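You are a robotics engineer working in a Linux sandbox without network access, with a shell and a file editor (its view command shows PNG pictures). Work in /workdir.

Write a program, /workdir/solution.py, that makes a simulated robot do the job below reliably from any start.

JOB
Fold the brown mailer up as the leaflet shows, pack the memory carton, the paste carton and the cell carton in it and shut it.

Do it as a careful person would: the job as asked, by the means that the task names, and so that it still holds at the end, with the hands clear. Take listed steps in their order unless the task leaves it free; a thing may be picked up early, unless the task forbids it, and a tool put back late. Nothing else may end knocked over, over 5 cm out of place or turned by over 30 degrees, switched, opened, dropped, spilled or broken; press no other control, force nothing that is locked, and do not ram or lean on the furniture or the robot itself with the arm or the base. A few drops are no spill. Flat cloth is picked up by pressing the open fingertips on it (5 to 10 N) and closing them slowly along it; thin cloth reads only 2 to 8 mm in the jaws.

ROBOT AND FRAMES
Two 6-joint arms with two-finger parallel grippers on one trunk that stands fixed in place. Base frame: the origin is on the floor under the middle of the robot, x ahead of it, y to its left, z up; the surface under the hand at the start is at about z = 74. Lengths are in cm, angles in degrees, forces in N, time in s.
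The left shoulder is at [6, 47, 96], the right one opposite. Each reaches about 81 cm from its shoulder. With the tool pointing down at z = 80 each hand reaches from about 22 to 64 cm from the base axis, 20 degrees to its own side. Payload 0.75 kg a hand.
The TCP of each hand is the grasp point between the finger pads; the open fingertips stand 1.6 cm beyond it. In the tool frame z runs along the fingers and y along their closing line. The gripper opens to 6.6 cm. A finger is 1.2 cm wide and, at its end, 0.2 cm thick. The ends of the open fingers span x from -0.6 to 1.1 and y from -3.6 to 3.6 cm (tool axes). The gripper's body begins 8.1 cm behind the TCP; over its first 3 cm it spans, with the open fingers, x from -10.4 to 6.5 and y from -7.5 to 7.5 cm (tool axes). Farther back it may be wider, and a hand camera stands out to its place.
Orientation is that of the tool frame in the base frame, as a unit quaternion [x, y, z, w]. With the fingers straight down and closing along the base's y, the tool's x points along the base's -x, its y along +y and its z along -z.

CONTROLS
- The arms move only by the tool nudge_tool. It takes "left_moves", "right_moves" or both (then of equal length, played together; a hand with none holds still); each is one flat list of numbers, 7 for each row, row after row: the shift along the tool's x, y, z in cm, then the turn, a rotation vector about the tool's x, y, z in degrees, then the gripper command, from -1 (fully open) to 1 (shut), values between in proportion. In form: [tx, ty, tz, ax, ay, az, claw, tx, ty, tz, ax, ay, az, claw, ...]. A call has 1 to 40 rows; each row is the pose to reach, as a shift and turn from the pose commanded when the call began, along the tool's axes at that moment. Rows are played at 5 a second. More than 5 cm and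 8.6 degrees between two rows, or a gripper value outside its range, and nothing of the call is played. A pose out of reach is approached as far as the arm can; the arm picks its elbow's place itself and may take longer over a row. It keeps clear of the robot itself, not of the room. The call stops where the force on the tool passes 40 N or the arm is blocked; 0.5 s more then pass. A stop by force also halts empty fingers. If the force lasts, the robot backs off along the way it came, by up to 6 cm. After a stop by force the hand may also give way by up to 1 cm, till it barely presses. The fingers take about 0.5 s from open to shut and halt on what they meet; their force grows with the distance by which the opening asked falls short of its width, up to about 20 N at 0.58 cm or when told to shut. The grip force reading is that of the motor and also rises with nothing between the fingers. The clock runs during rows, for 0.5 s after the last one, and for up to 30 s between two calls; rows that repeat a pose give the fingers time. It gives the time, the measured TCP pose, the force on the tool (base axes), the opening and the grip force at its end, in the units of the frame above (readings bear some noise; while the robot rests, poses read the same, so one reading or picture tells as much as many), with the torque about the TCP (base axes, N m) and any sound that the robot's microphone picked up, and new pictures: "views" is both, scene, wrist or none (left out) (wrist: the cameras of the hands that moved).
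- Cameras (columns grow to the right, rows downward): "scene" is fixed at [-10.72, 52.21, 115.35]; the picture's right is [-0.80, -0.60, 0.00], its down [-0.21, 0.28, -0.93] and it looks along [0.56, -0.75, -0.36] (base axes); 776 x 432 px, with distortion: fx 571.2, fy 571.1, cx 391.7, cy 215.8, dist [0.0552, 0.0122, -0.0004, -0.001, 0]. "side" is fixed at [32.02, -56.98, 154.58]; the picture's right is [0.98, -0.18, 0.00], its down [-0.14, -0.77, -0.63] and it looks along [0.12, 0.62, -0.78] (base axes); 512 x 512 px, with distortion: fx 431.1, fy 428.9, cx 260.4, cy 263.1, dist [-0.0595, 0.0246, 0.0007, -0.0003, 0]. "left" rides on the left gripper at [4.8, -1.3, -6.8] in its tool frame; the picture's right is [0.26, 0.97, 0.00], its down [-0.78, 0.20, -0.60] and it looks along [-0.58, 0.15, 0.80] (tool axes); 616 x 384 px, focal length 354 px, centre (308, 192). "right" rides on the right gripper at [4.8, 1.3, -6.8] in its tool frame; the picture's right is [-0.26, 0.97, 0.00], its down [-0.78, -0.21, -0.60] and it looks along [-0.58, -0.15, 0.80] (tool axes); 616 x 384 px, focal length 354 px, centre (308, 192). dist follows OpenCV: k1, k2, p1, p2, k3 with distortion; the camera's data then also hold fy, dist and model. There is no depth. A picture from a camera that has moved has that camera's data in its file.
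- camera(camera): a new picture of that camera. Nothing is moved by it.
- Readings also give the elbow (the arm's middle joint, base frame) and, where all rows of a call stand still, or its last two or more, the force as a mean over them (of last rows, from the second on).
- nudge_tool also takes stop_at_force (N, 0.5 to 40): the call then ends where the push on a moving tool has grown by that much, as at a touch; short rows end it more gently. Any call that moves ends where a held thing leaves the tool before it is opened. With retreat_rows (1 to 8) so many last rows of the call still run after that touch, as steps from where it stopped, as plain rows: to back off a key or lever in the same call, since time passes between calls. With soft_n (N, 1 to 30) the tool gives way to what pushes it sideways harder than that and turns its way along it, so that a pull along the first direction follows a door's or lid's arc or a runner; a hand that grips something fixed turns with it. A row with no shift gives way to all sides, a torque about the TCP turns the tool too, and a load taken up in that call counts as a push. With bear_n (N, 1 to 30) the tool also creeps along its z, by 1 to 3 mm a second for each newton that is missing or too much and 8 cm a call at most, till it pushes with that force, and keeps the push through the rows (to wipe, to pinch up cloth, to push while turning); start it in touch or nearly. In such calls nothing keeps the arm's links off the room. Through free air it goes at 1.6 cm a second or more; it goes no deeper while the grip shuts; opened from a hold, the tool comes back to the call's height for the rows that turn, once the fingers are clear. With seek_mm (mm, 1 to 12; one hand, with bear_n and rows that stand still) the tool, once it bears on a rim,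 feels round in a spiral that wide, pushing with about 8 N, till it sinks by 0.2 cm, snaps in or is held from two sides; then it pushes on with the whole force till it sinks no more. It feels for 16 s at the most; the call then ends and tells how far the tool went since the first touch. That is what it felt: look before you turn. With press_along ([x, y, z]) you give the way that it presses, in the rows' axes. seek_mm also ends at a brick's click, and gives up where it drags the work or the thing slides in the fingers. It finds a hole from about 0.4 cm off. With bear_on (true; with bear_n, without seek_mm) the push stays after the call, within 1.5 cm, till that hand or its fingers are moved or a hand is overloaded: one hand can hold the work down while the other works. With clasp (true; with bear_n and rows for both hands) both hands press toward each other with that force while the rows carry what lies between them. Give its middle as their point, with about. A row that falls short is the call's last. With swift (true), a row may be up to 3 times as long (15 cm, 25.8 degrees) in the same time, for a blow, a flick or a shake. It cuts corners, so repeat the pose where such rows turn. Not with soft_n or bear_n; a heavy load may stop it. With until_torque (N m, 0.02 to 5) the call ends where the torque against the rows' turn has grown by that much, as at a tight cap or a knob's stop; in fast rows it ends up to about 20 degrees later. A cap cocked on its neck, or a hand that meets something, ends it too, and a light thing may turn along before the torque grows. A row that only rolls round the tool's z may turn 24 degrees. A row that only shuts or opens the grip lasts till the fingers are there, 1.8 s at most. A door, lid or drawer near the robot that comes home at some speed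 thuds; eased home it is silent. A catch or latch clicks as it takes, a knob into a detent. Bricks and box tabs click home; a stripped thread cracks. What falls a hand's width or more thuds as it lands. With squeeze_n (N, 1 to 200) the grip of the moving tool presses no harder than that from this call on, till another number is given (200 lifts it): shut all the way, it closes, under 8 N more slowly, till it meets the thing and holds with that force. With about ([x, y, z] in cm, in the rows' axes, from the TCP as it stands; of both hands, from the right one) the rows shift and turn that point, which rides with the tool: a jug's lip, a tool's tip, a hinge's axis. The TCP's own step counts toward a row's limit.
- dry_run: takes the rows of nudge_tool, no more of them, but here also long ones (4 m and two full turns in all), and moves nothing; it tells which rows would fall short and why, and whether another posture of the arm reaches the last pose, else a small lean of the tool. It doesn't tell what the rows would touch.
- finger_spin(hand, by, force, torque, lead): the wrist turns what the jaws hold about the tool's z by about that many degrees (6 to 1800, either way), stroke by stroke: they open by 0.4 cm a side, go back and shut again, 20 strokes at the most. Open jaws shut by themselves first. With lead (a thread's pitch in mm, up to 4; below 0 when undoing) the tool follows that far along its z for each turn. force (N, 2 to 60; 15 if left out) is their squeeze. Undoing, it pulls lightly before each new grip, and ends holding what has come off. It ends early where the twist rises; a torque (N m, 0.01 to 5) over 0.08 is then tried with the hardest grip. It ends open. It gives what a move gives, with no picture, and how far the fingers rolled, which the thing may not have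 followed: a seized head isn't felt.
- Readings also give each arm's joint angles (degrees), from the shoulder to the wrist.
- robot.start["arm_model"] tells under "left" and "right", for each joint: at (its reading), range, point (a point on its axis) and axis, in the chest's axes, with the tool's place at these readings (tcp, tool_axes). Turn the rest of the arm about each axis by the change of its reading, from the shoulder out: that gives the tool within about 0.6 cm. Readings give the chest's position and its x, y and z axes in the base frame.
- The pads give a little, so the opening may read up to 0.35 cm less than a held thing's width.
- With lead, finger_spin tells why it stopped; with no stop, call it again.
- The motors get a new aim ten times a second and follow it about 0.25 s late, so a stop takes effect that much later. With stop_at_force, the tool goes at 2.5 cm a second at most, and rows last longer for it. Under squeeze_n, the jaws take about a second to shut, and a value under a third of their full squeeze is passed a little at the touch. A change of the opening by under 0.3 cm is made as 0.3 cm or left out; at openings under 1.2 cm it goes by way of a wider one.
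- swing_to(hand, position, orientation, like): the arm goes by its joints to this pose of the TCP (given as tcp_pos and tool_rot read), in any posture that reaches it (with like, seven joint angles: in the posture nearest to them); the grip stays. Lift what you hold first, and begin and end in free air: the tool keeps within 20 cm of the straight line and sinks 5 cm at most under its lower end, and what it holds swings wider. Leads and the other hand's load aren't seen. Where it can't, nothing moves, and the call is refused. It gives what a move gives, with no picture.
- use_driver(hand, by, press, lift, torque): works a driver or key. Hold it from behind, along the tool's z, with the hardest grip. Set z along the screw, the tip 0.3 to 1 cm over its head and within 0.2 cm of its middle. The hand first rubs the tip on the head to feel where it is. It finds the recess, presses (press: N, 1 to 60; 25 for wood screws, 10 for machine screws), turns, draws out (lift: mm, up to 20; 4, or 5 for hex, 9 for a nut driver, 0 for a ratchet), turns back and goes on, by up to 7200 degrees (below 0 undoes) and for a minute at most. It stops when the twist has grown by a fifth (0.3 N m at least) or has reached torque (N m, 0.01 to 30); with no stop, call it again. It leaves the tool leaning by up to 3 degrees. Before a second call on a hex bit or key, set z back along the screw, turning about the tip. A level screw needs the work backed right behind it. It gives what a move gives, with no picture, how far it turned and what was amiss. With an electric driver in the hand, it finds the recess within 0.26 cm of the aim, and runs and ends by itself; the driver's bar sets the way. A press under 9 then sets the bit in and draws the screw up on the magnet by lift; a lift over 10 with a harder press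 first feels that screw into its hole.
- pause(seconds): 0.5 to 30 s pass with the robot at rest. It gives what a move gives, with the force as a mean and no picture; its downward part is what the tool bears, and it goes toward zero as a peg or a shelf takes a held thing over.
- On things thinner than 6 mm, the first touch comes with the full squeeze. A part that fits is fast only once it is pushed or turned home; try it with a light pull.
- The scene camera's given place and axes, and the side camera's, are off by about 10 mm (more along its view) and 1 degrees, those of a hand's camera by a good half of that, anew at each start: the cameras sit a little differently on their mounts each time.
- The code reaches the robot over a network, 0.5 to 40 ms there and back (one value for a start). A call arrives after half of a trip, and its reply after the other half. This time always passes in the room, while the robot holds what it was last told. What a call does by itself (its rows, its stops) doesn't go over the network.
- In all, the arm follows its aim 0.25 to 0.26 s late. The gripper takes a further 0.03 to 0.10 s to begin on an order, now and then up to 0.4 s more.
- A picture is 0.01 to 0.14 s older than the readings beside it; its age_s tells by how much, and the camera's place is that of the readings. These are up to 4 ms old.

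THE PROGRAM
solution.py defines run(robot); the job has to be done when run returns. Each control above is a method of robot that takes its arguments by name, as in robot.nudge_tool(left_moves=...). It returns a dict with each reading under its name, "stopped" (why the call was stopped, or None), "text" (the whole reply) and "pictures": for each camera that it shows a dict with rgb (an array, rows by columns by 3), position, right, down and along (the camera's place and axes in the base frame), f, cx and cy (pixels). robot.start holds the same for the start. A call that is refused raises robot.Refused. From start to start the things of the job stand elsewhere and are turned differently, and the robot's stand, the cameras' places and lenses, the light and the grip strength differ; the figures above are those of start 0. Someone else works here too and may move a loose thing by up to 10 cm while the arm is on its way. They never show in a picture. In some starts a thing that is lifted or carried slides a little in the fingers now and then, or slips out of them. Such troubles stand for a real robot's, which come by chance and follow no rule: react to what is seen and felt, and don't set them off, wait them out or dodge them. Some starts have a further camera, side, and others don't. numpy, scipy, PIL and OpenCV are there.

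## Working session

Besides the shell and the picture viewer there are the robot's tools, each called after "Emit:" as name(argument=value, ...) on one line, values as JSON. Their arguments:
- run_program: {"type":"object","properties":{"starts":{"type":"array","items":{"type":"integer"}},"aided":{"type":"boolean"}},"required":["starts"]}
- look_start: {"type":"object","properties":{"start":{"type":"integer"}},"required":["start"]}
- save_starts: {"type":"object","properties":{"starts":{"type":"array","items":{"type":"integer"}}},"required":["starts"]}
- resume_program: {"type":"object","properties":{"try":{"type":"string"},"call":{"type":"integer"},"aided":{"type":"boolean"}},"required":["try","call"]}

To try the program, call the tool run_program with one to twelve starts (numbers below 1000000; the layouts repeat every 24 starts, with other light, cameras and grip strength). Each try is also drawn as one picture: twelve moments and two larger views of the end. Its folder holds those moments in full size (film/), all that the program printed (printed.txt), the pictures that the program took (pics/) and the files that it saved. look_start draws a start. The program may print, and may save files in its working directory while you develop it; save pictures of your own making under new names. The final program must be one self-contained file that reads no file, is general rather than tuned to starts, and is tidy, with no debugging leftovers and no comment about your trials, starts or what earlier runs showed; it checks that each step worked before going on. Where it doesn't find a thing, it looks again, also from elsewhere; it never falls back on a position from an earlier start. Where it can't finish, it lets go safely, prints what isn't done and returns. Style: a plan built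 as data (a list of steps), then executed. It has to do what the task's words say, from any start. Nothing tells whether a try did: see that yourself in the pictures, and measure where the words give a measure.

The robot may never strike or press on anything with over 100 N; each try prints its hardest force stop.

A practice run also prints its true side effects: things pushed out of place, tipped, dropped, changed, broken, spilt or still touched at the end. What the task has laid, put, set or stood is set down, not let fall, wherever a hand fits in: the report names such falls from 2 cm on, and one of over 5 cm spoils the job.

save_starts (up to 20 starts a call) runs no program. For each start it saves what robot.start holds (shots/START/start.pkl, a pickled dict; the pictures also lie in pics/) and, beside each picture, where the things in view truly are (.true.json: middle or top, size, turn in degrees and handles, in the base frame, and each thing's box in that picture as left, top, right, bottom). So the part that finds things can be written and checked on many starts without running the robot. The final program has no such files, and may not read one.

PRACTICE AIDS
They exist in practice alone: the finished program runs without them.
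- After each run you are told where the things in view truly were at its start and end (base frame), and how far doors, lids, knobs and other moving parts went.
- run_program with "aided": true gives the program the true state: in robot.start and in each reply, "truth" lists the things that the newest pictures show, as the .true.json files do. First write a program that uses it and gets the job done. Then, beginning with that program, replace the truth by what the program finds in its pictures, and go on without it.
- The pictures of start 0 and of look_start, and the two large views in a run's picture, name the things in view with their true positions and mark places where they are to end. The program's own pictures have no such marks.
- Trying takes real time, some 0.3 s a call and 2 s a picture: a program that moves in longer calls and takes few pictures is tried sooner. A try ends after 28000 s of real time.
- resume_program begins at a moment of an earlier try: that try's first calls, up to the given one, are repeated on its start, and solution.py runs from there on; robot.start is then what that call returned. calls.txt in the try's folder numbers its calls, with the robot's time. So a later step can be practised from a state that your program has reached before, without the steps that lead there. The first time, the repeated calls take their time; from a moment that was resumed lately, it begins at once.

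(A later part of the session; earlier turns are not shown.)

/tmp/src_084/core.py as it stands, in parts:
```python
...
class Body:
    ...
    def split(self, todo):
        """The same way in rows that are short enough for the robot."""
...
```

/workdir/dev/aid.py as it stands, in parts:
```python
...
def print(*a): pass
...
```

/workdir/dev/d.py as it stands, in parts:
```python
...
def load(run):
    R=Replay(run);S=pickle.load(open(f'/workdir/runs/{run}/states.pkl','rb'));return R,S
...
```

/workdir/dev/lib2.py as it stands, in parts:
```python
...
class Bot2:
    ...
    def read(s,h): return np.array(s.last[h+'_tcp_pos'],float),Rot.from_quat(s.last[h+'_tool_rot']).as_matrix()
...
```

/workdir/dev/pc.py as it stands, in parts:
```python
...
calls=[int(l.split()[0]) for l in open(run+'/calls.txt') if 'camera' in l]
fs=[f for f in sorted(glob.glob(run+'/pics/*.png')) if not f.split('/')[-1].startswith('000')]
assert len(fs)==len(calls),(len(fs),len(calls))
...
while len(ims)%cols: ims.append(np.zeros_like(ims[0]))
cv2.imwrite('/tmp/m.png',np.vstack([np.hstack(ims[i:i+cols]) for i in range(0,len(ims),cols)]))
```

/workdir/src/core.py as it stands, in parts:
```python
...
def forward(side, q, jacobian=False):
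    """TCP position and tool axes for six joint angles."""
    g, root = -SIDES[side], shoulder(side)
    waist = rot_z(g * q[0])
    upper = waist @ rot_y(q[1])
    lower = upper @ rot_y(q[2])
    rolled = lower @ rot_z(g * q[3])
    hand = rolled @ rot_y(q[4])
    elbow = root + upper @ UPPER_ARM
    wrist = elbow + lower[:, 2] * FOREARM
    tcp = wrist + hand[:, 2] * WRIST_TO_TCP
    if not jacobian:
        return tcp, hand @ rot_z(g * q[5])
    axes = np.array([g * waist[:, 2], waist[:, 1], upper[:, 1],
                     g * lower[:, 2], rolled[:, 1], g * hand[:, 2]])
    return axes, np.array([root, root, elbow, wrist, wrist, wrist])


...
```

View /workdir/runs/084_start282/film.png

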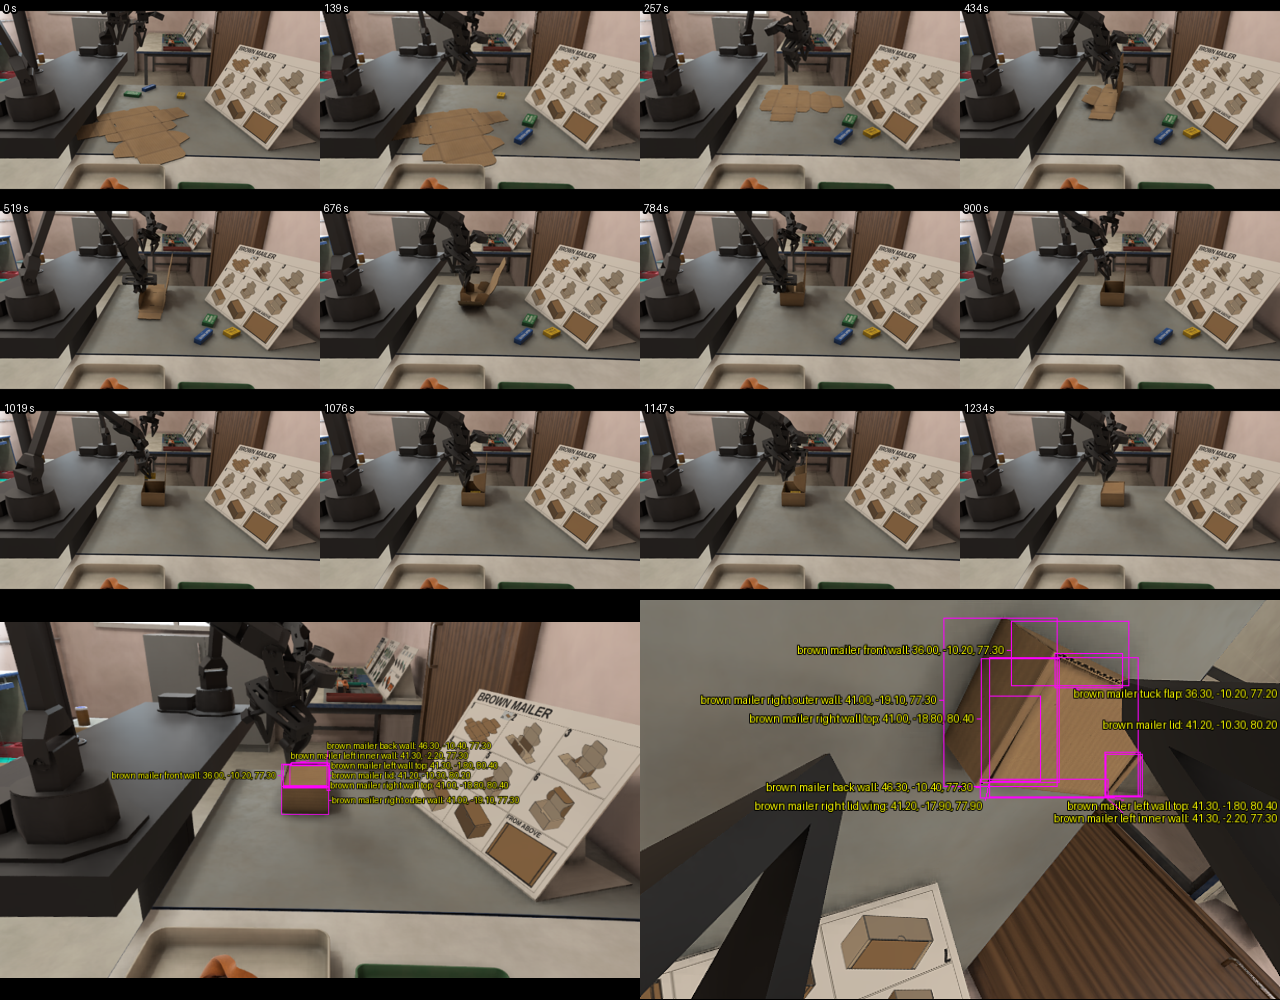

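```bash
cd /workdir && sed -n 440,620p runs/084_start282/calls.txt | cut -c1-130 | awk '{print}' | head -200
```

```text
440 883.8 s nudge_tool
441 885.2 s nudge_tool
442 887.7 s nudge_tool
443 887.7 s camera
444 888.0 s camera
445 888.0 s camera
446 888.1 s camera
447 890.4 s nudge_tool
448 892.8 s nudge_tool
449 893.5 s nudge_tool
450 894.9 s nudge_tool
451 896.3 s nudge_tool
452 897.7 s nudge_tool
453 900.0 s nudge_tool
454 900.0 s camera
455 900.1 s camera
456 900.1 s camera
457 901.1 s camera
458 902.3 s nudge_tool
459 907.3 s nudge_tool
460 908.0 s nudge_tool
461 910.8 s nudge_tool
462 913.0 s nudge_tool
463 916.3 s nudge_tool
464 916.4 s camera
465 917.7 s nudge_tool
466 919.2 s nudge_tool
467 920.9 s nudge_tool
468 922.9 s nudge_tool
469 929.3 s nudge_tool
470 931.7 s nudge_tool
471 931.7 s camera
472 932.0 s camera
473 932.0 s camera
474 932.1 s camera
475 934.6 s nudge_tool
476 937.0 s nudge_tool
477 937.7 s nudge_tool
478 939.1 s nudge_tool
479 940.7 s nudge_tool
480 942.0 s nudge_tool
481 944.4 s nudge_tool
482 944.4 s camera
483 944.5 s camera
484 944.5 s camera
485 947.1 s camera
486 948.4 s nudge_tool
487 953.4 s nudge_tool
488 954.1 s nudge_tool
489 956.8 s nudge_tool
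490 959.8 s nudge_tool
491 966.4 s nudge_tool
492 966.4 s camera
493 967.8 s nudge_tool
494 969.4 s nudge_tool
495 971.1 s nudge_tool
496 972.4 s nudge_tool
497 973.6 s nudge_tool
498 974.5 s nudge_tool
499 975.8 s nudge_tool
500 977.2 s nudge_tool
501 978.6 s nudge_tool
502 980.7 s nudge_tool
503 980.8 s camera
504 986.8 s nudge_tool
505 989.6 s nudge_tool
506 991.7 s nudge_tool
507 998.5 s nudge_tool
508 998.6 s camera
509 999.9 s nudge_tool
510 1001.4 s nudge_tool
511 1003.1 s nudge_tool
512 1005.1 s nudge_tool
513 1015.2 s nudge_tool
514 1016.1 s nudge_tool
515 1018.9 s nudge_tool
516 1018.9 s camera
517 1019.3 s camera
518 1019.4 s camera
519 1019.4 s camera
520 1023.3 s nudge_tool
521 1025.7 s nudge_tool
522 1026.4 s nudge_tool
523 1027.7 s nudge_tool
524 1029.2 s nudge_tool
525 1030.5 s nudge_tool
526 1032.9 s nudge_tool
527 1032.9 s camera
528 1032.9 s camera
529 1033.0 s camera
530 1034.1 s camera
531 1038.1 s nudge_tool
532 1041.1 s nudge_tool
533 1043.8 s nudge_tool
534 1046.2 s nudge_tool
535 1046.2 s camera
536 1046.2 s camera
537 1049.9 s nudge_tool
538 1051.5 s nudge_tool
539 1052.6 s nudge_tool
540 1052.6 s camera
541 1052.7 s camera
542 1052.7 s camera
543 1052.8 s camera
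544 1057.7 s nudge_tool
545 1058.6 s nudge_tool
546 1061.9 s nudge_tool
547 1070.5 s pause
548 1072.8 s nudge_tool
549 1076.0 s nudge_tool
550 1076.0 s camera
551 1076.1 s camera
552 1076.1 s camera
553 1076.2 s camera
554 1093.9 s nudge_tool
555 1096.6 s nudge_tool
556 1099.0 s nudge_tool
557 1099.0 s camera
558 1099.1 s camera
559 1103.0 s nudge_tool
560 1104.5 s nudge_tool
561 1105.7 s nudge_tool
562 1105.7 s camera
563 1105.8 s camera
564 1105.8 s camera
565 1105.8 s camera
566 1109.8 s nudge_tool
567 1110.7 s nudge_tool
568 1114.1 s nudge_tool
569 1122.6 s pause
570 1125.0 s nudge_tool
571 1129.0 s nudge_tool
572 1129.0 s camera
573 1129.0 s camera
574 1129.1 s camera
575 1129.1 s camera
576 1139.5 s nudge_tool
577 1142.7 s nudge_tool
578 1147.0 s nudge_tool
579 1147.0 s camera
580 1147.1 s camera
581 1148.6 s nudge_tool
582 1150.8 s nudge_tool
583 1150.8 s camera
584 1150.8 s camera
585 1150.9 s camera
586 1150.9 s camera
587 1154.4 s nudge_tool
588 1155.7 s nudge_tool
589 1157.2 s nudge_tool
590 1163.2 s nudge_tool
591 1173.7 s pause
592 1175.7 s nudge_tool
593 1177.4 s nudge_tool
594 1182.5 s nudge_tool
595 1182.6 s camera
596 1185.7 s nudge_tool
597 1185.7 s camera
598 1185.8 s camera
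599 1185.8 s camera
600 1185.9 s camera
601 1198.2 s nudge_tool
602 1201.8 s nudge_tool
603 1203.1 s nudge_tool
604 1204.7 s nudge_tool
605 1206.7 s nudge_tool
606 1208.8 s nudge_tool
607 1211.4 s nudge_tool
608 1212.1 s swing_to
609 1216.9 s nudge_tool
610 1219.2 s nudge_tool
611 1224.7 s pause
612 1226.7 s nudge_tool
613 1227.4 s swing_to
614 1230.8 s nudge_tool
615 1230.8 s camera
616 1233.9 s nudge_tool
617 1234.0 s camera
618 1234.0 s camera
619 1234.0 s camera
620 1234.1 s camera
```

```bash
cd /workdir && cat src/pack.py
```

```text
# ---------------------------------------------------------------- moving the cartons

# Where each carton lies in the box, clear of the lid's tuck and wings: x, y, and
# by how much the hand leans off the side wall. The longest is put against the back wall.
SLOTS = {"memory": (0.4, -0.55, 0), "paste": (0.7, -4.85, -12), "cell": (0.6, 4.35, 12)}
LEANS = (15, 8, 0, -10, 25, -20, 35, -30, 45, -40)
PACKING_LEANS = (15, 12, 18)
CARRY_HEIGHT, RIM_HEIGHT = 3.2, 9.0
OPEN_BOX = Mailer(WORK, {crease: 90.0 for crease in CREASES if "wall" in crease or "ear" in crease})

# Ways past the standing lid: places in the mailer's frame, each with a least height.
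DETOURS = [[(-3, 0, 11)], [(-6, 0, 16)]] + [
    [(x, y * sign, 0) for x, y in spots] for sign in SIDES.values()
    for spots in ([(5, 25)], [(-9, 18)], [(-3, 19)], [(7, 27), (-7, 24)], [(-7, 24), (7, 27)])]


def grip(carton, lean, flip, spare=0.0):
    """Jaws across the carton's width, leaning along its length; open by `spare`, or shut."""
    height = max(0.35, 0.2 + 0.6 * abs(sin(lean)))
    tip = carton.point((0.95 - height) * cos(flip) * sin(lean) / cos(lean), 0, height)
    return Hand(tip, carton.axes @ aim(flip, lean, flip), min(carton.size[1] + spare, OPEN), shut=not spare)


class Packer(Worker):
    """The moves of a hand with a carton."""

    def room(self, name=None, load=0.0, mailer=None):
        """Rates poses by their distance from the mailer and the other cartons.
        The gripper may come low only over the free table."""
        mailer = mailer or self.bench.mailer
        things = [mailer] + [carton for carton in self.bench.cartons.values() if carton.name != name]
        points = np.vstack([thing.gather("rim")[::2] for thing in things] + [mailer.gather("spread")])
        points = points[points[:, 2] > TABLE + 0.6]

        def rate(hands):
            corners = np.vstack([hand.tcp + HAND_CORNERS @ hand.axes.T for hand in hands])
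            if look_up(self.bench.clutter, corners[corners[:, 2] < TABLE + 5]).any():
                return -1.0
            return clearance(hands, points, load) - 0.2

        return rate

    def can_grip(self, carton, lean, flip, room, margin=0.15):
        hand = grip(carton, lean, flip, 2.2)
        poses = [hand, hand.raised(RIM_HEIGHT)]
        farther = hand.moved(2.5 * margin * unit(hand.tip - shoulder(self.side)))
        return self.arm.ease(poses) > margin and self.arm.ease([farther, hand.backed(3)]) > 0 and room(poses) > margin

    def grips(self, carton, room, leans=LEANS, margin=0.15):
        ways = (way for way in product(leans, (0, 180)) if (self.side, carton.name, *way) not in self.bench.barred)
        return (way for way in ways if self.can_grip(carton, *way, room, margin))

    def travel(self, goal, room, heights=(0, 6, 14), dwell=0):
        """Swings to a pose, round or over the mailer where that is in the way."""
        start = self.arm.goal

        def stations(height, detour, part):
            first = start.raised(height)
            last = goal.raised(max(first.tip[2] - goal.tip[2], 0) if height else 0)
            level, mailer = max(first.tip[2], last.tip[2]) - TABLE, self.bench.mailer
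            axes = mailer.axes @ aim(0, 15, 0) if part is None else first.toward(last, part).axes
            between = [replace(goal, tip=mailer.point(x, y, max(z, level)), axes=axes) for x, y, z in detour]
            return [first, *between, last, goal] if height else [*between, goal]

        def poses(*way):
            stops = [start, *stations(*way)]
            if self.arm.ease(stops[1:-1]) < 0:
                return stops
            return [hand for a, b in zip(stops, stops[1:]) for hand in self.arm.flight(a, b)]

        *stops, last = stations(*self.choose(poses, heights, [[], *DETOURS], (0.5, None, 0, 1), room=room))
        for stop in stops:
            self.swing(stop)
        self.swing(last, dwell)

    def come_to(self, name, hand):
        """Hovers over a pose at the carton, and makes sure that the carton is still there."""
        carton = self.bench.cartons[name]
        before, room = carton.place.copy(), self.room(name)

        def hover(ahead, height):
            return [hand.moved(hand.axes[:, 0] * (ahead, ahead, 0)).backed(3).raised(height)]

        self.bench.step_aside(OTHER[self.side])
        self.travel(*hover(*self.choose(hover, (2.5, 0), (4, 2), room=room)), room, dwell=3)
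        self.bench.look_at_carton(name, self.side)
        if not near(carton.place, before - (0, 0, 180 * round((before[2] - carton.place[2]) / 180), 0, 0, 0), 2):
            raise Failed(f"the {name} carton has been moved")

    def feel_grip(self, carton):
        if abs(self.arm.width - carton.size[1] + 0.1) > 0.5:
            raise Failed(f"the {carton.name} carton isn't between the fingers")

    def pick(self, carton, lean, flip, height):
        self.move(grip(carton, lean, flip, 2.2).raised(2.5), dwell=1)
        self.move(grip(carton, lean, flip, 2.2), step=0.8, dwell=1)
        self.move(grip(carton, lean, flip), dwell=4)
        self.feel_grip(carton)
        self.body.carrying = True
        self.move(grip(carton, lean, flip).raised(height), step=1.5, dwell=1)
        self.feel_grip(carton)

    def put_down(self, hand, spare):
        """Sets the carton down and eases the grip before it opens, lest the fingers fly apart."""
        self.move(hand.raised(0.8), step=1.5)
        self.move(hand.pushing(3), step=0.4, dwell=2, squeeze=6)
        self.body.carrying = False
        self.move(hand.opened(hand.width), dwell=1)
        self.move(hand.opened(min(hand.width + spare, OPEN)).raised(0.3), dwell=3, squeeze=200)

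    @contextmanager
    def carrying(self, name, lean, flip, height):
        """Picks a carton up, and puts it back if it can't be brought to its place.
        A grip with which there was no way is not tried again."""
        carton = self.bench.cartons[name]
        try:
            self.come_to(name, grip(carton, lean, flip, 2.2))
            origin = carton.at(*carton.place)
            self.pick(carton, lean, flip, height)
            yield
            self.bench.barred.clear()
        except Failed as trouble:
            if isinstance(trouble, Unreachable):
                self.bench.barred.add((self.side, name, lean, flip))
            if self.body.carrying:
                carton.place[:], home = origin.place, grip(origin, lean, flip)
                self.bench.lost.add(name)
                self.body.wait(0.5)
                self.feel_grip(carton)
                self.move(replace(self.arm.goal, shut=True).raised(max(TABLE + height - self.arm.goal.tip[2], 0)))
                self.travel(home.raised(height), self.room(name))
                self.put_down(home, 2.2)
                self.bench.lost.remove(name)
            raise
        finally:
            self.body.carrying = False

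    def leave(self, name):
        """Rises from a carton that has been let go, and sees how it lies."""
        hand = self.arm.goal
        self.move(hand.backed(3), hand.backed(4).raised(4.5), step=1.5, dwell=2)
        self.bench.look_at_carton(name, self.side)
        self.retire(name)

    def retire(self, name):
        self.travel(stand_by_pose(self.side), self.room(name))
        self.bench.stand_by(OTHER[self.side])

    def escape(self):
        """Goes to stand by from wherever a trouble has left the hand."""
        try:
            self.travel(stand_by_pose(self.side), self.room())
        except Unreachable:
            self.bench.stand_by(self.side)

    def seek(self, name):
        """Looks for a carton in the box and, if it isn't there, all over the table."""
        bench, views = self.bench, []
        if bench.locked:
            bench.step_aside(OTHER[self.side])
            for y in (3, -3):
                self.travel(self.pose((-2, y, 11), aim(0, 15, 0), OPEN), self.room(name), dwell=3)
                views.append(bench.view(self.side))
            self.retire(name)
        in_box = views and bench.find_carton(name, views, bench.mailer.place, 9)
        if not (in_box or bench.find_carton(name, bench.survey())):
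            raise bench.missing(f"the {name} carton")
        bench.lost.remove(name)

    def carry(self, name, way, place):
        carton = self.bench.cartons[name]
        hand = grip(carton.at(*place), *way)
        with self.carrying(name, *way, CARRY_HEIGHT):
            self.travel(hand.raised(CARRY_HEIGHT), self.room(name, carton.size[0]), heights=(0, 5))
            self.feel_grip(carton)
            carton.place[:] = *place, 0, 0, 0
            self.put_down(hand, 2.2)
        self.leave(name)

    def sliding_poses(self, carton, place, lean):
        out = carton.origin - shoulder(self.side)
        azimuth = np.degrees(np.arctan2(out[1], out[0]))
        return [Hand(vec(*spot, TABLE + carton.size[2]), aim(azimuth, lean, azimuth + 180))
                for spot in (carton.place[:2], place[:2])]

    def slide(self, name, lean, place):
        """Draws a carton over the table with the shut fingers pressing on its top."""
        carton = self.bench.cartons[name]
        self.come_to(name, self.sliding_poses(carton, place, lean)[0].opened(OPEN))
        start, end = self.sliding_poses(carton, place, lean)
        self.touch(start, 6)
        push = 2.5 * unit(end.tip - start.tip) - (0, 0, 6)
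        self.move(replace(start, push=push), replace(end, push=push), step=1, dwell=1)
        self.move(end.pushing(6), end.raised(1.5))
        carton.place[:3] = place
        self.move(end.raised(2.5).opened(OPEN))
        self.leave(name)

    def pack(self, name, way):
        """Brings a carton over the box, sees how the two lie to each other, and lowers it into its slot."""
        bench, carton = self.bench, self.bench.cartons[name]
        home, y, roll = SLOTS[name]

        def lying(x, height=0.0):
            return carton.at(*bench.mailer.point(x, y, 0)[:2], bench.mailer.place[2],
                             CARD + height + carton.size[1] / 2 * abs(sin(roll)), 0, roll)

        with self.carrying(name, *way, RIM_HEIGHT):
            self.travel(grip(lying(-2, RIM_HEIGHT), way[0], 0), self.room(name, carton.size[0]), heights=(0,), dwell=3)
            self.feel_grip(carton)
            carton.place[:] = lying(-2, RIM_HEIGHT).place
            bench.look_at_load(name, self.side)
            bench.inspect([camera for camera in bench.mounts if camera != OTHER[self.side]])
            slid = self.arm.now().tip - grip(carton, way[0], 0).tip

            def hand(x, height=0.0):
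                return grip(lying(x, height), way[0], 0).moved(slid)

            self.move(hand(0.1, RIM_HEIGHT), step=1, dwell=2)
            self.move(hand(0.1, 2), hand(home, 1), step=1)
            self.feel_grip(carton)
            carton.place[:] = *lying(home).place[:3], CARD, 0, 0
            self.put_down(hand(home), 0.6)
        bench.laid.add(name)
        loose = self.arm.goal
        self.move(loose.backed(3), loose.backed(9), loose.backed(10).opened(OPEN), step=1.5, dwell=2)
        bench.inspect([camera for camera in bench.mounts if camera != OTHER[self.side]])
        bench.look_at_carton(name, self.side)
        self.retire(name)


def open_table(bench, name, margin):
    """The cells at least `margin` from the other cartons, and clear of the mailer and the table's edges."""
    others = covered(*(carton.gather("corners") for carton in bench.cartons.values() if carton.name != name))
    return ~grown(~bench.tables, 0.5) & ~grown(others, margin) & ~grown(footprint(bench.mailer), 1.5)


def find_carry(bench, packers, carton, area, suits):
    """The handiest move that brings a carton to a place in the area that suits, if there is one."""
    room, options = packers[0].room(carton.name), []
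    places = free_places(carton, area & open_table(bench, carton.name, 2.5), carton.place[2] + np.arange(-180, 180, 20))
    cost = np.linalg.norm((places - carton.place[:3]) * (1, 1, 0.04), axis=1) + 20 * ~look_up(bench.table, places)
    for packer in packers:
        for lean, flip in list(packer.grips(carton, room))[:4]:
            wrists = laid_out(-(WRIST_TO_TCP + 1.6) * sin(lean) * heading(flip)[None], places)[:, 0]
            within = np.linalg.norm(wrists - shoulder(packer.side)[:2], axis=1) < 58
            options += [(cost[k] + 0.3 * abs(lean - 15), packer, (lean, flip), places[k])
                        for k in np.flatnonzero(within)]
    for _, packer, way, place in sorted(options, key=lambda option: option[0]):
        moved = carton.at(*place)
        if packer.can_grip(moved, *way, room, 0.3) and suits(moved):
            return partial(packer.carry, carton.name, way, place)
    return None


def find_slide(bench, packers, carton):
    """The shortest slide that brings a carton to where a hand can grip it, if there is one."""
    room, lane = packers[0].room(carton.name), open_table(bench, carton.name, 1) | grown(footprint(carton), 1)
    places, rim = free_places(carton, lane, carton.place[2:3]), carton.at(0, 0, 0).gather("rim")[::4]
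    places = places[look_up(lane, laid_out(rim, np.linspace(carton.place[:3], places, 12))).all((0, 2))]
    places = places[np.argsort(np.hypot(*(places - carton.place[:3])[:, :2].T))][:150]
    for leans, place, packer in product((LEANS[:4], LEANS), places, packers):
        if any(packer.grips(carton.at(*place), room, leans, 0.7)):
            with suppress(Unreachable):
                lean, = packer.choose(partial(packer.sliding_poses, carton, place), (30, 40, 50, 57), room=room)
                return partial(packer.slide, carton.name, lean, place)
    return None


def find_move(bench, packers, name, area, suits=lambda carton: True):
    """A move that brings a carton to a place in the area that suits, or else nearer to a hand that can."""
    carton, room = bench.cartons[name], packers[0].room(name)
    idle = [packer for packer in packers if not any(packer.grips(carton, room))]
    if len(idle) == len(packers):
        return find_slide(bench, packers, carton)
    move = find_carry(bench, packers, carton, area, suits)
    if move or not idle:
        return move
    return find_carry(bench, packers, carton, bench.table & within_reach(idle[0].side, 68),
                      lambda moved: any(idle[0].grips(moved, room, LEANS[:5], 0.6)))


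def make_way(bench):
    """Takes the next place for packing to which the box can be drawn without touching a carton."""
    cartons = covered(*(carton.gather("corners") for carton in bench.cartons.values()))
    cartons &= ~grown(footprint(bench.mailer), 1)
    while bench.spare_places:
        way = bench.mailer.place[:3], bench.spare_places.pop(0)
        if not (covered(np.vstack([place + CUBE * (WALL_X, SIDE_Y + 0.5, 0) for place in way])) & cartons).any():
            bench.packing_place = way[1]
            bench.barred.clear()
            return
    raise Failed("there is no way to fetch a carton")
```

```bash
cd /workdir && cat > dev/inside.py <<'E'
# inside.py glob : the right camera's last look into the packed box
import cv2,glob,sys,json,numpy as np
ims=[]
for run in sorted(glob.glob('/workdir/runs/'+sys.argv[1])):
    L=[l.split() for l in open(run+'/calls.txt') if l[0].isdigit()]
    calls=[int(l[0]) for l in L if 'camera' in l]
    fs=[f for f in sorted(glob.glob(run+'/pics/*.png')) if not f.split('/')[-1].startswith('000')]
    pauses=[int(l[0]) for l in L if 'pause' in l]
    best=None
    for c,f in zip(calls,fs):
        if f.endswith('right.png') and c<pauses[-4]:
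            d=json.load(open(f[:-4]+'.json'))
            p=np.array(d['position']);a=np.array(d['along'])
            if p[2]<97 and abs(p[1]+10)<12 and p[0]<41: best=(c,f)
    i=cv2.imread(best[1]); i=cv2.resize(i,None,fx=.62,fy=.62,interpolation=cv2.INTER_AREA)
    ims.append(cv2.putText(i,f"{run.split('start')[-1]} {best[0]}",(5,18),0,.6,(0,255,255),2))
while len(ims)%4: ims.append(np.zeros_like(ims[0]))
cv2.imwrite('/tmp/m.png',np.vstack([np.hstack(ims[i:i+4]) for i in range(0,len(ims),4)]))
E
python3 dev/inside.py '084*'
```

```text
(no output)
```

View /tmp/m.png

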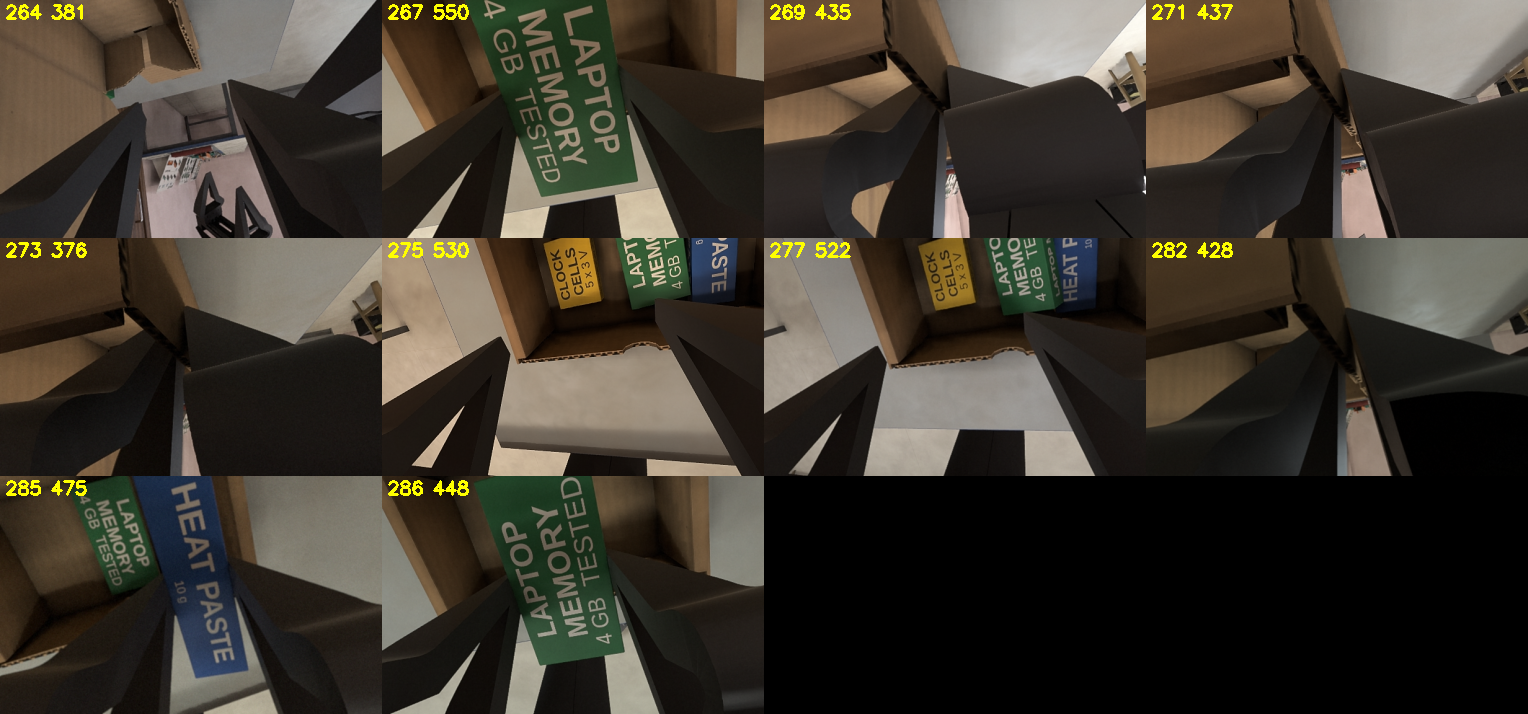

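```bash
cd /workdir && python3 - <<'E'
import re
s=open('dev/inside.py').read()
s=s.replace("if p[2]<97 and abs(p[1]+10)<12 and p[0]<41: best=(c,f)","if p[2]<102 and abs(p[1]+8)<12 and p[0]<48 and a[2]<-0.8 and a[0]<0: best=(c,f)")
open('dev/inside.py','w').write(s)
E
python3 dev/inside.py '084*'
```

```text
(no output)
```

View /tmp/m.png

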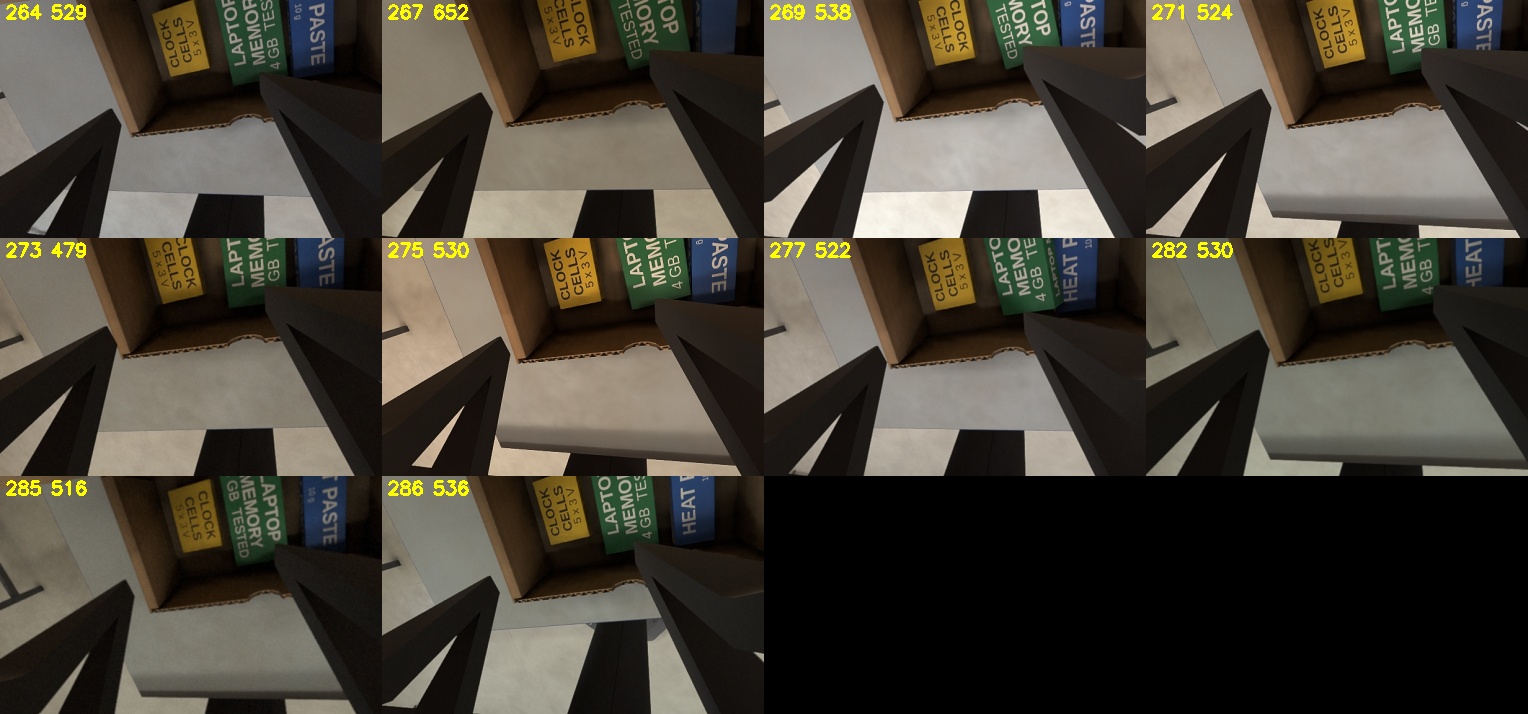

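```bash
cd /workdir && python3 dev/pc.py 084_start277 4 0.6 436-526 && python3 -c "
import cv2;i=cv2.imread('/tmp/m.png');print(i.shape)"; sed -n 430,530p runs/084_start277/calls.txt | awk '{printf "%s:%s:%s ", $1,$2,substr($4,1,3)}'
```

```text
(1380, 1480, 3)
430:836.7:nud 431:841.6:nud 432:842.4:nud 433:845.1:nud 434:848.4:nud 435:855.0:nud 436:855.0:cam 437:856.3:nud 438:857.9:nud 439:859.6:nud 440:861.1:nud 441:862.5:nud 442:863.4:nud 443:864.7:nud 444:866.2:nud 445:867.5:nud 446:869.9:nud 447:869.9:cam 448:875.9:nud 449:878.7:nud 450:880.9:nud 451:887.7:nud 452:887.7:cam 453:889.0:nud 454:890.5:nud 455:892.2:nud 456:894.2:nud 457:904.5:nud 458:905.4:nud 459:906.7:nud 460:909.1:nud 461:909.1:cam 462:909.4:cam 463:909.4:cam 464:909.5:cam 465:912.2:nud 466:914.6:nud 467:915.3:nud 468:916.7:nud 469:918.1:nud 470:919.4:nud 471:921.8:nud 472:921.8:cam 473:921.8:cam 474:921.9:cam 475:922.9:cam 476:924.2:nud 477:929.1:nud 478:929.8:nud 479:932.6:nud 480:934.9:nud 481:943.1:nud 482:943.1:cam 483:944.4:nud 484:945.9:nud 485:947.6:nud 486:949.0:nud 487:950.7:nud 488:952.7:nud 489:953.8:nud 490:954.8:nud 491:955.7:nud 492:957.5:nud 493:959.0:nud 494:960.3:nud 495:962.4:nud 496:962.5:cam 497:967.6:nud 498:969.4:nud 499:971.5:nud 500:976.6:nud 501:979.1:nud 502:979.2:cam 503:980.4:nud 504:982.0:nud 505:983.7:nud 506:985.7:nud 507:988.2:nud 508:988.2:cam 509:988.4:cam 510:988.4:cam 511:988.5:cam 512:990.9:nud 513:993.2:nud 514:993.9:nud 515:995.2:nud 516:997.0:nud 517:998.3:nud 518:1000.6:nud 519:1000.6:cam 520:1000.7:cam 521:1000.7:cam 522:1001.7:cam 523:1005.9:nud 524:1008.8:nud 525:1011.5:nud 526:1013.9:nud 527:1013.9:cam 528:1013.9:cam 529:1016.3:nud 530:1017.9:nud 
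```

```bash
cd /workdir && python3 dev/pc.py 084_start277 3 0.8 461 471-475 519 522 
```

```text
(no output)
```

View /tmp/m.png

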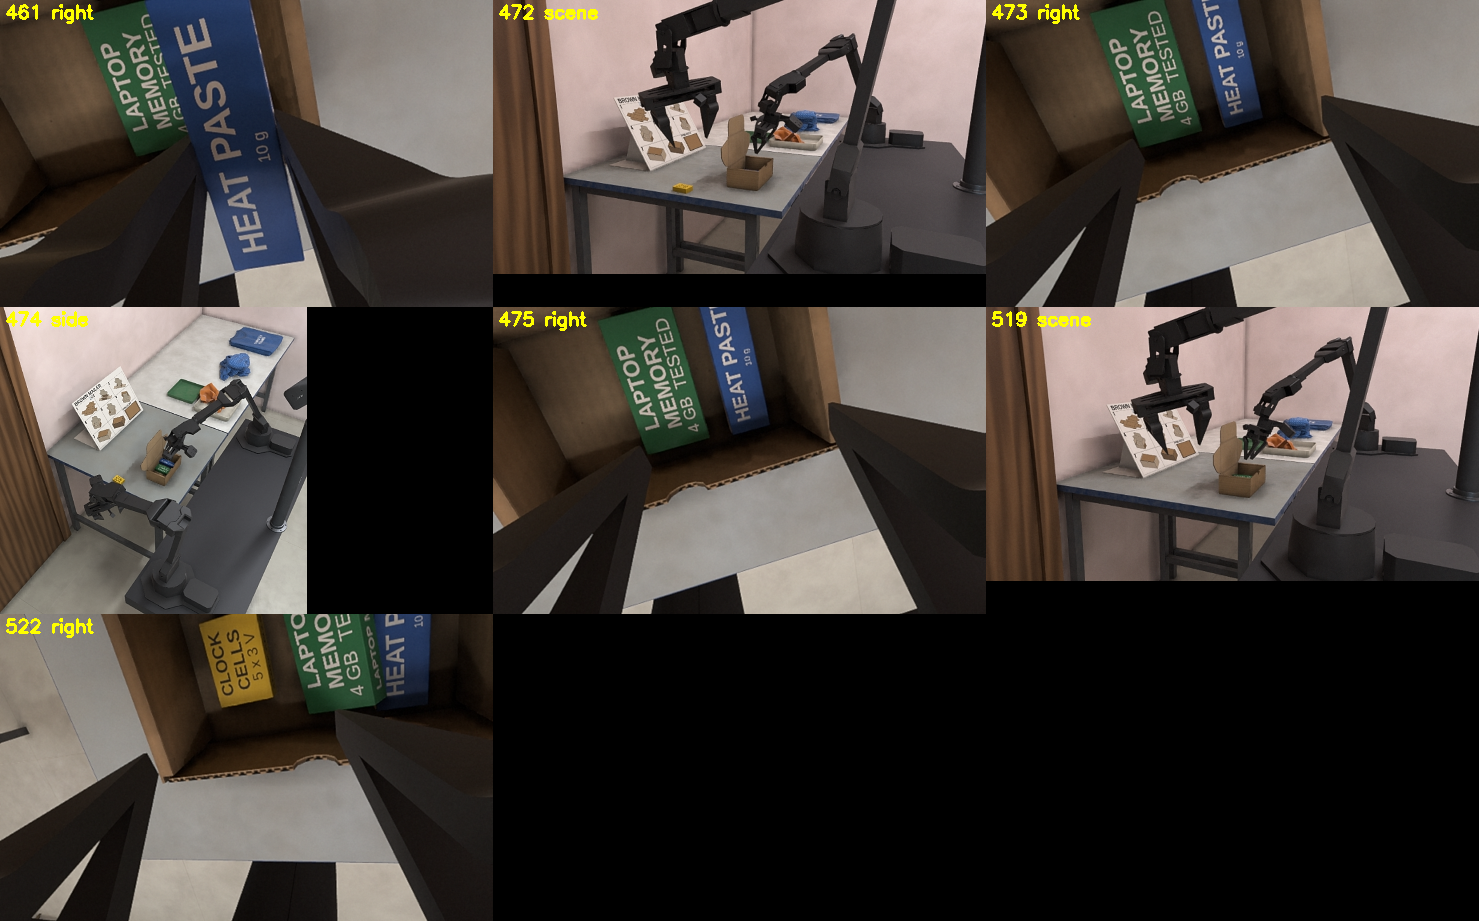

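```bash
cd /workdir && python3 - <<'E'
import cv2,glob
for f in sorted(glob.glob('runs/084_start277/pics/*scene.png'))[-1:]: print(cv2.imread(f).shape)
E
python3 dev/pc.py 084_start277 3 0.8 508 510@300,180,480,290 509@300,180,480,290 511@200,200,330,330 519@300,180,480,290 520 521@200,200,330,330 522; grep -n "CARTONS\s*=" -A4 src/*.py; sed -n 505,523p runs/084_start277/calls.txt
```

```text
(432, 776, 3)
src/model.py:147:CARTONS = {"memory": vec(8.2, 4.2, 1.6), "paste": vec(9.0, 2.6, 1.8), "cell": vec(5.2, 3.6, 1.6)}
src/model.py-148-
src/model.py-149-
src/model.py-150-class Carton(Thing):
src/model.py-151-    """A small box; its frame lies under its middle, with x along its length."""
505 983.7 s nudge_tool
506 985.7 s nudge_tool
507 988.2 s nudge_tool
508 988.2 s camera
509 988.4 s camera
510 988.4 s camera
511 988.5 s camera
512 990.9 s nudge_tool
513 993.2 s nudge_tool
514 993.9 s nudge_tool
515 995.2 s nudge_tool
516 997.0 s nudge_tool
517 998.3 s nudge_tool
518 1000.6 s nudge_tool
519 1000.6 s camera
520 1000.7 s camera
521 1000.7 s camera
522 1001.7 s camera
523 1005.9 s nudge_tool
```

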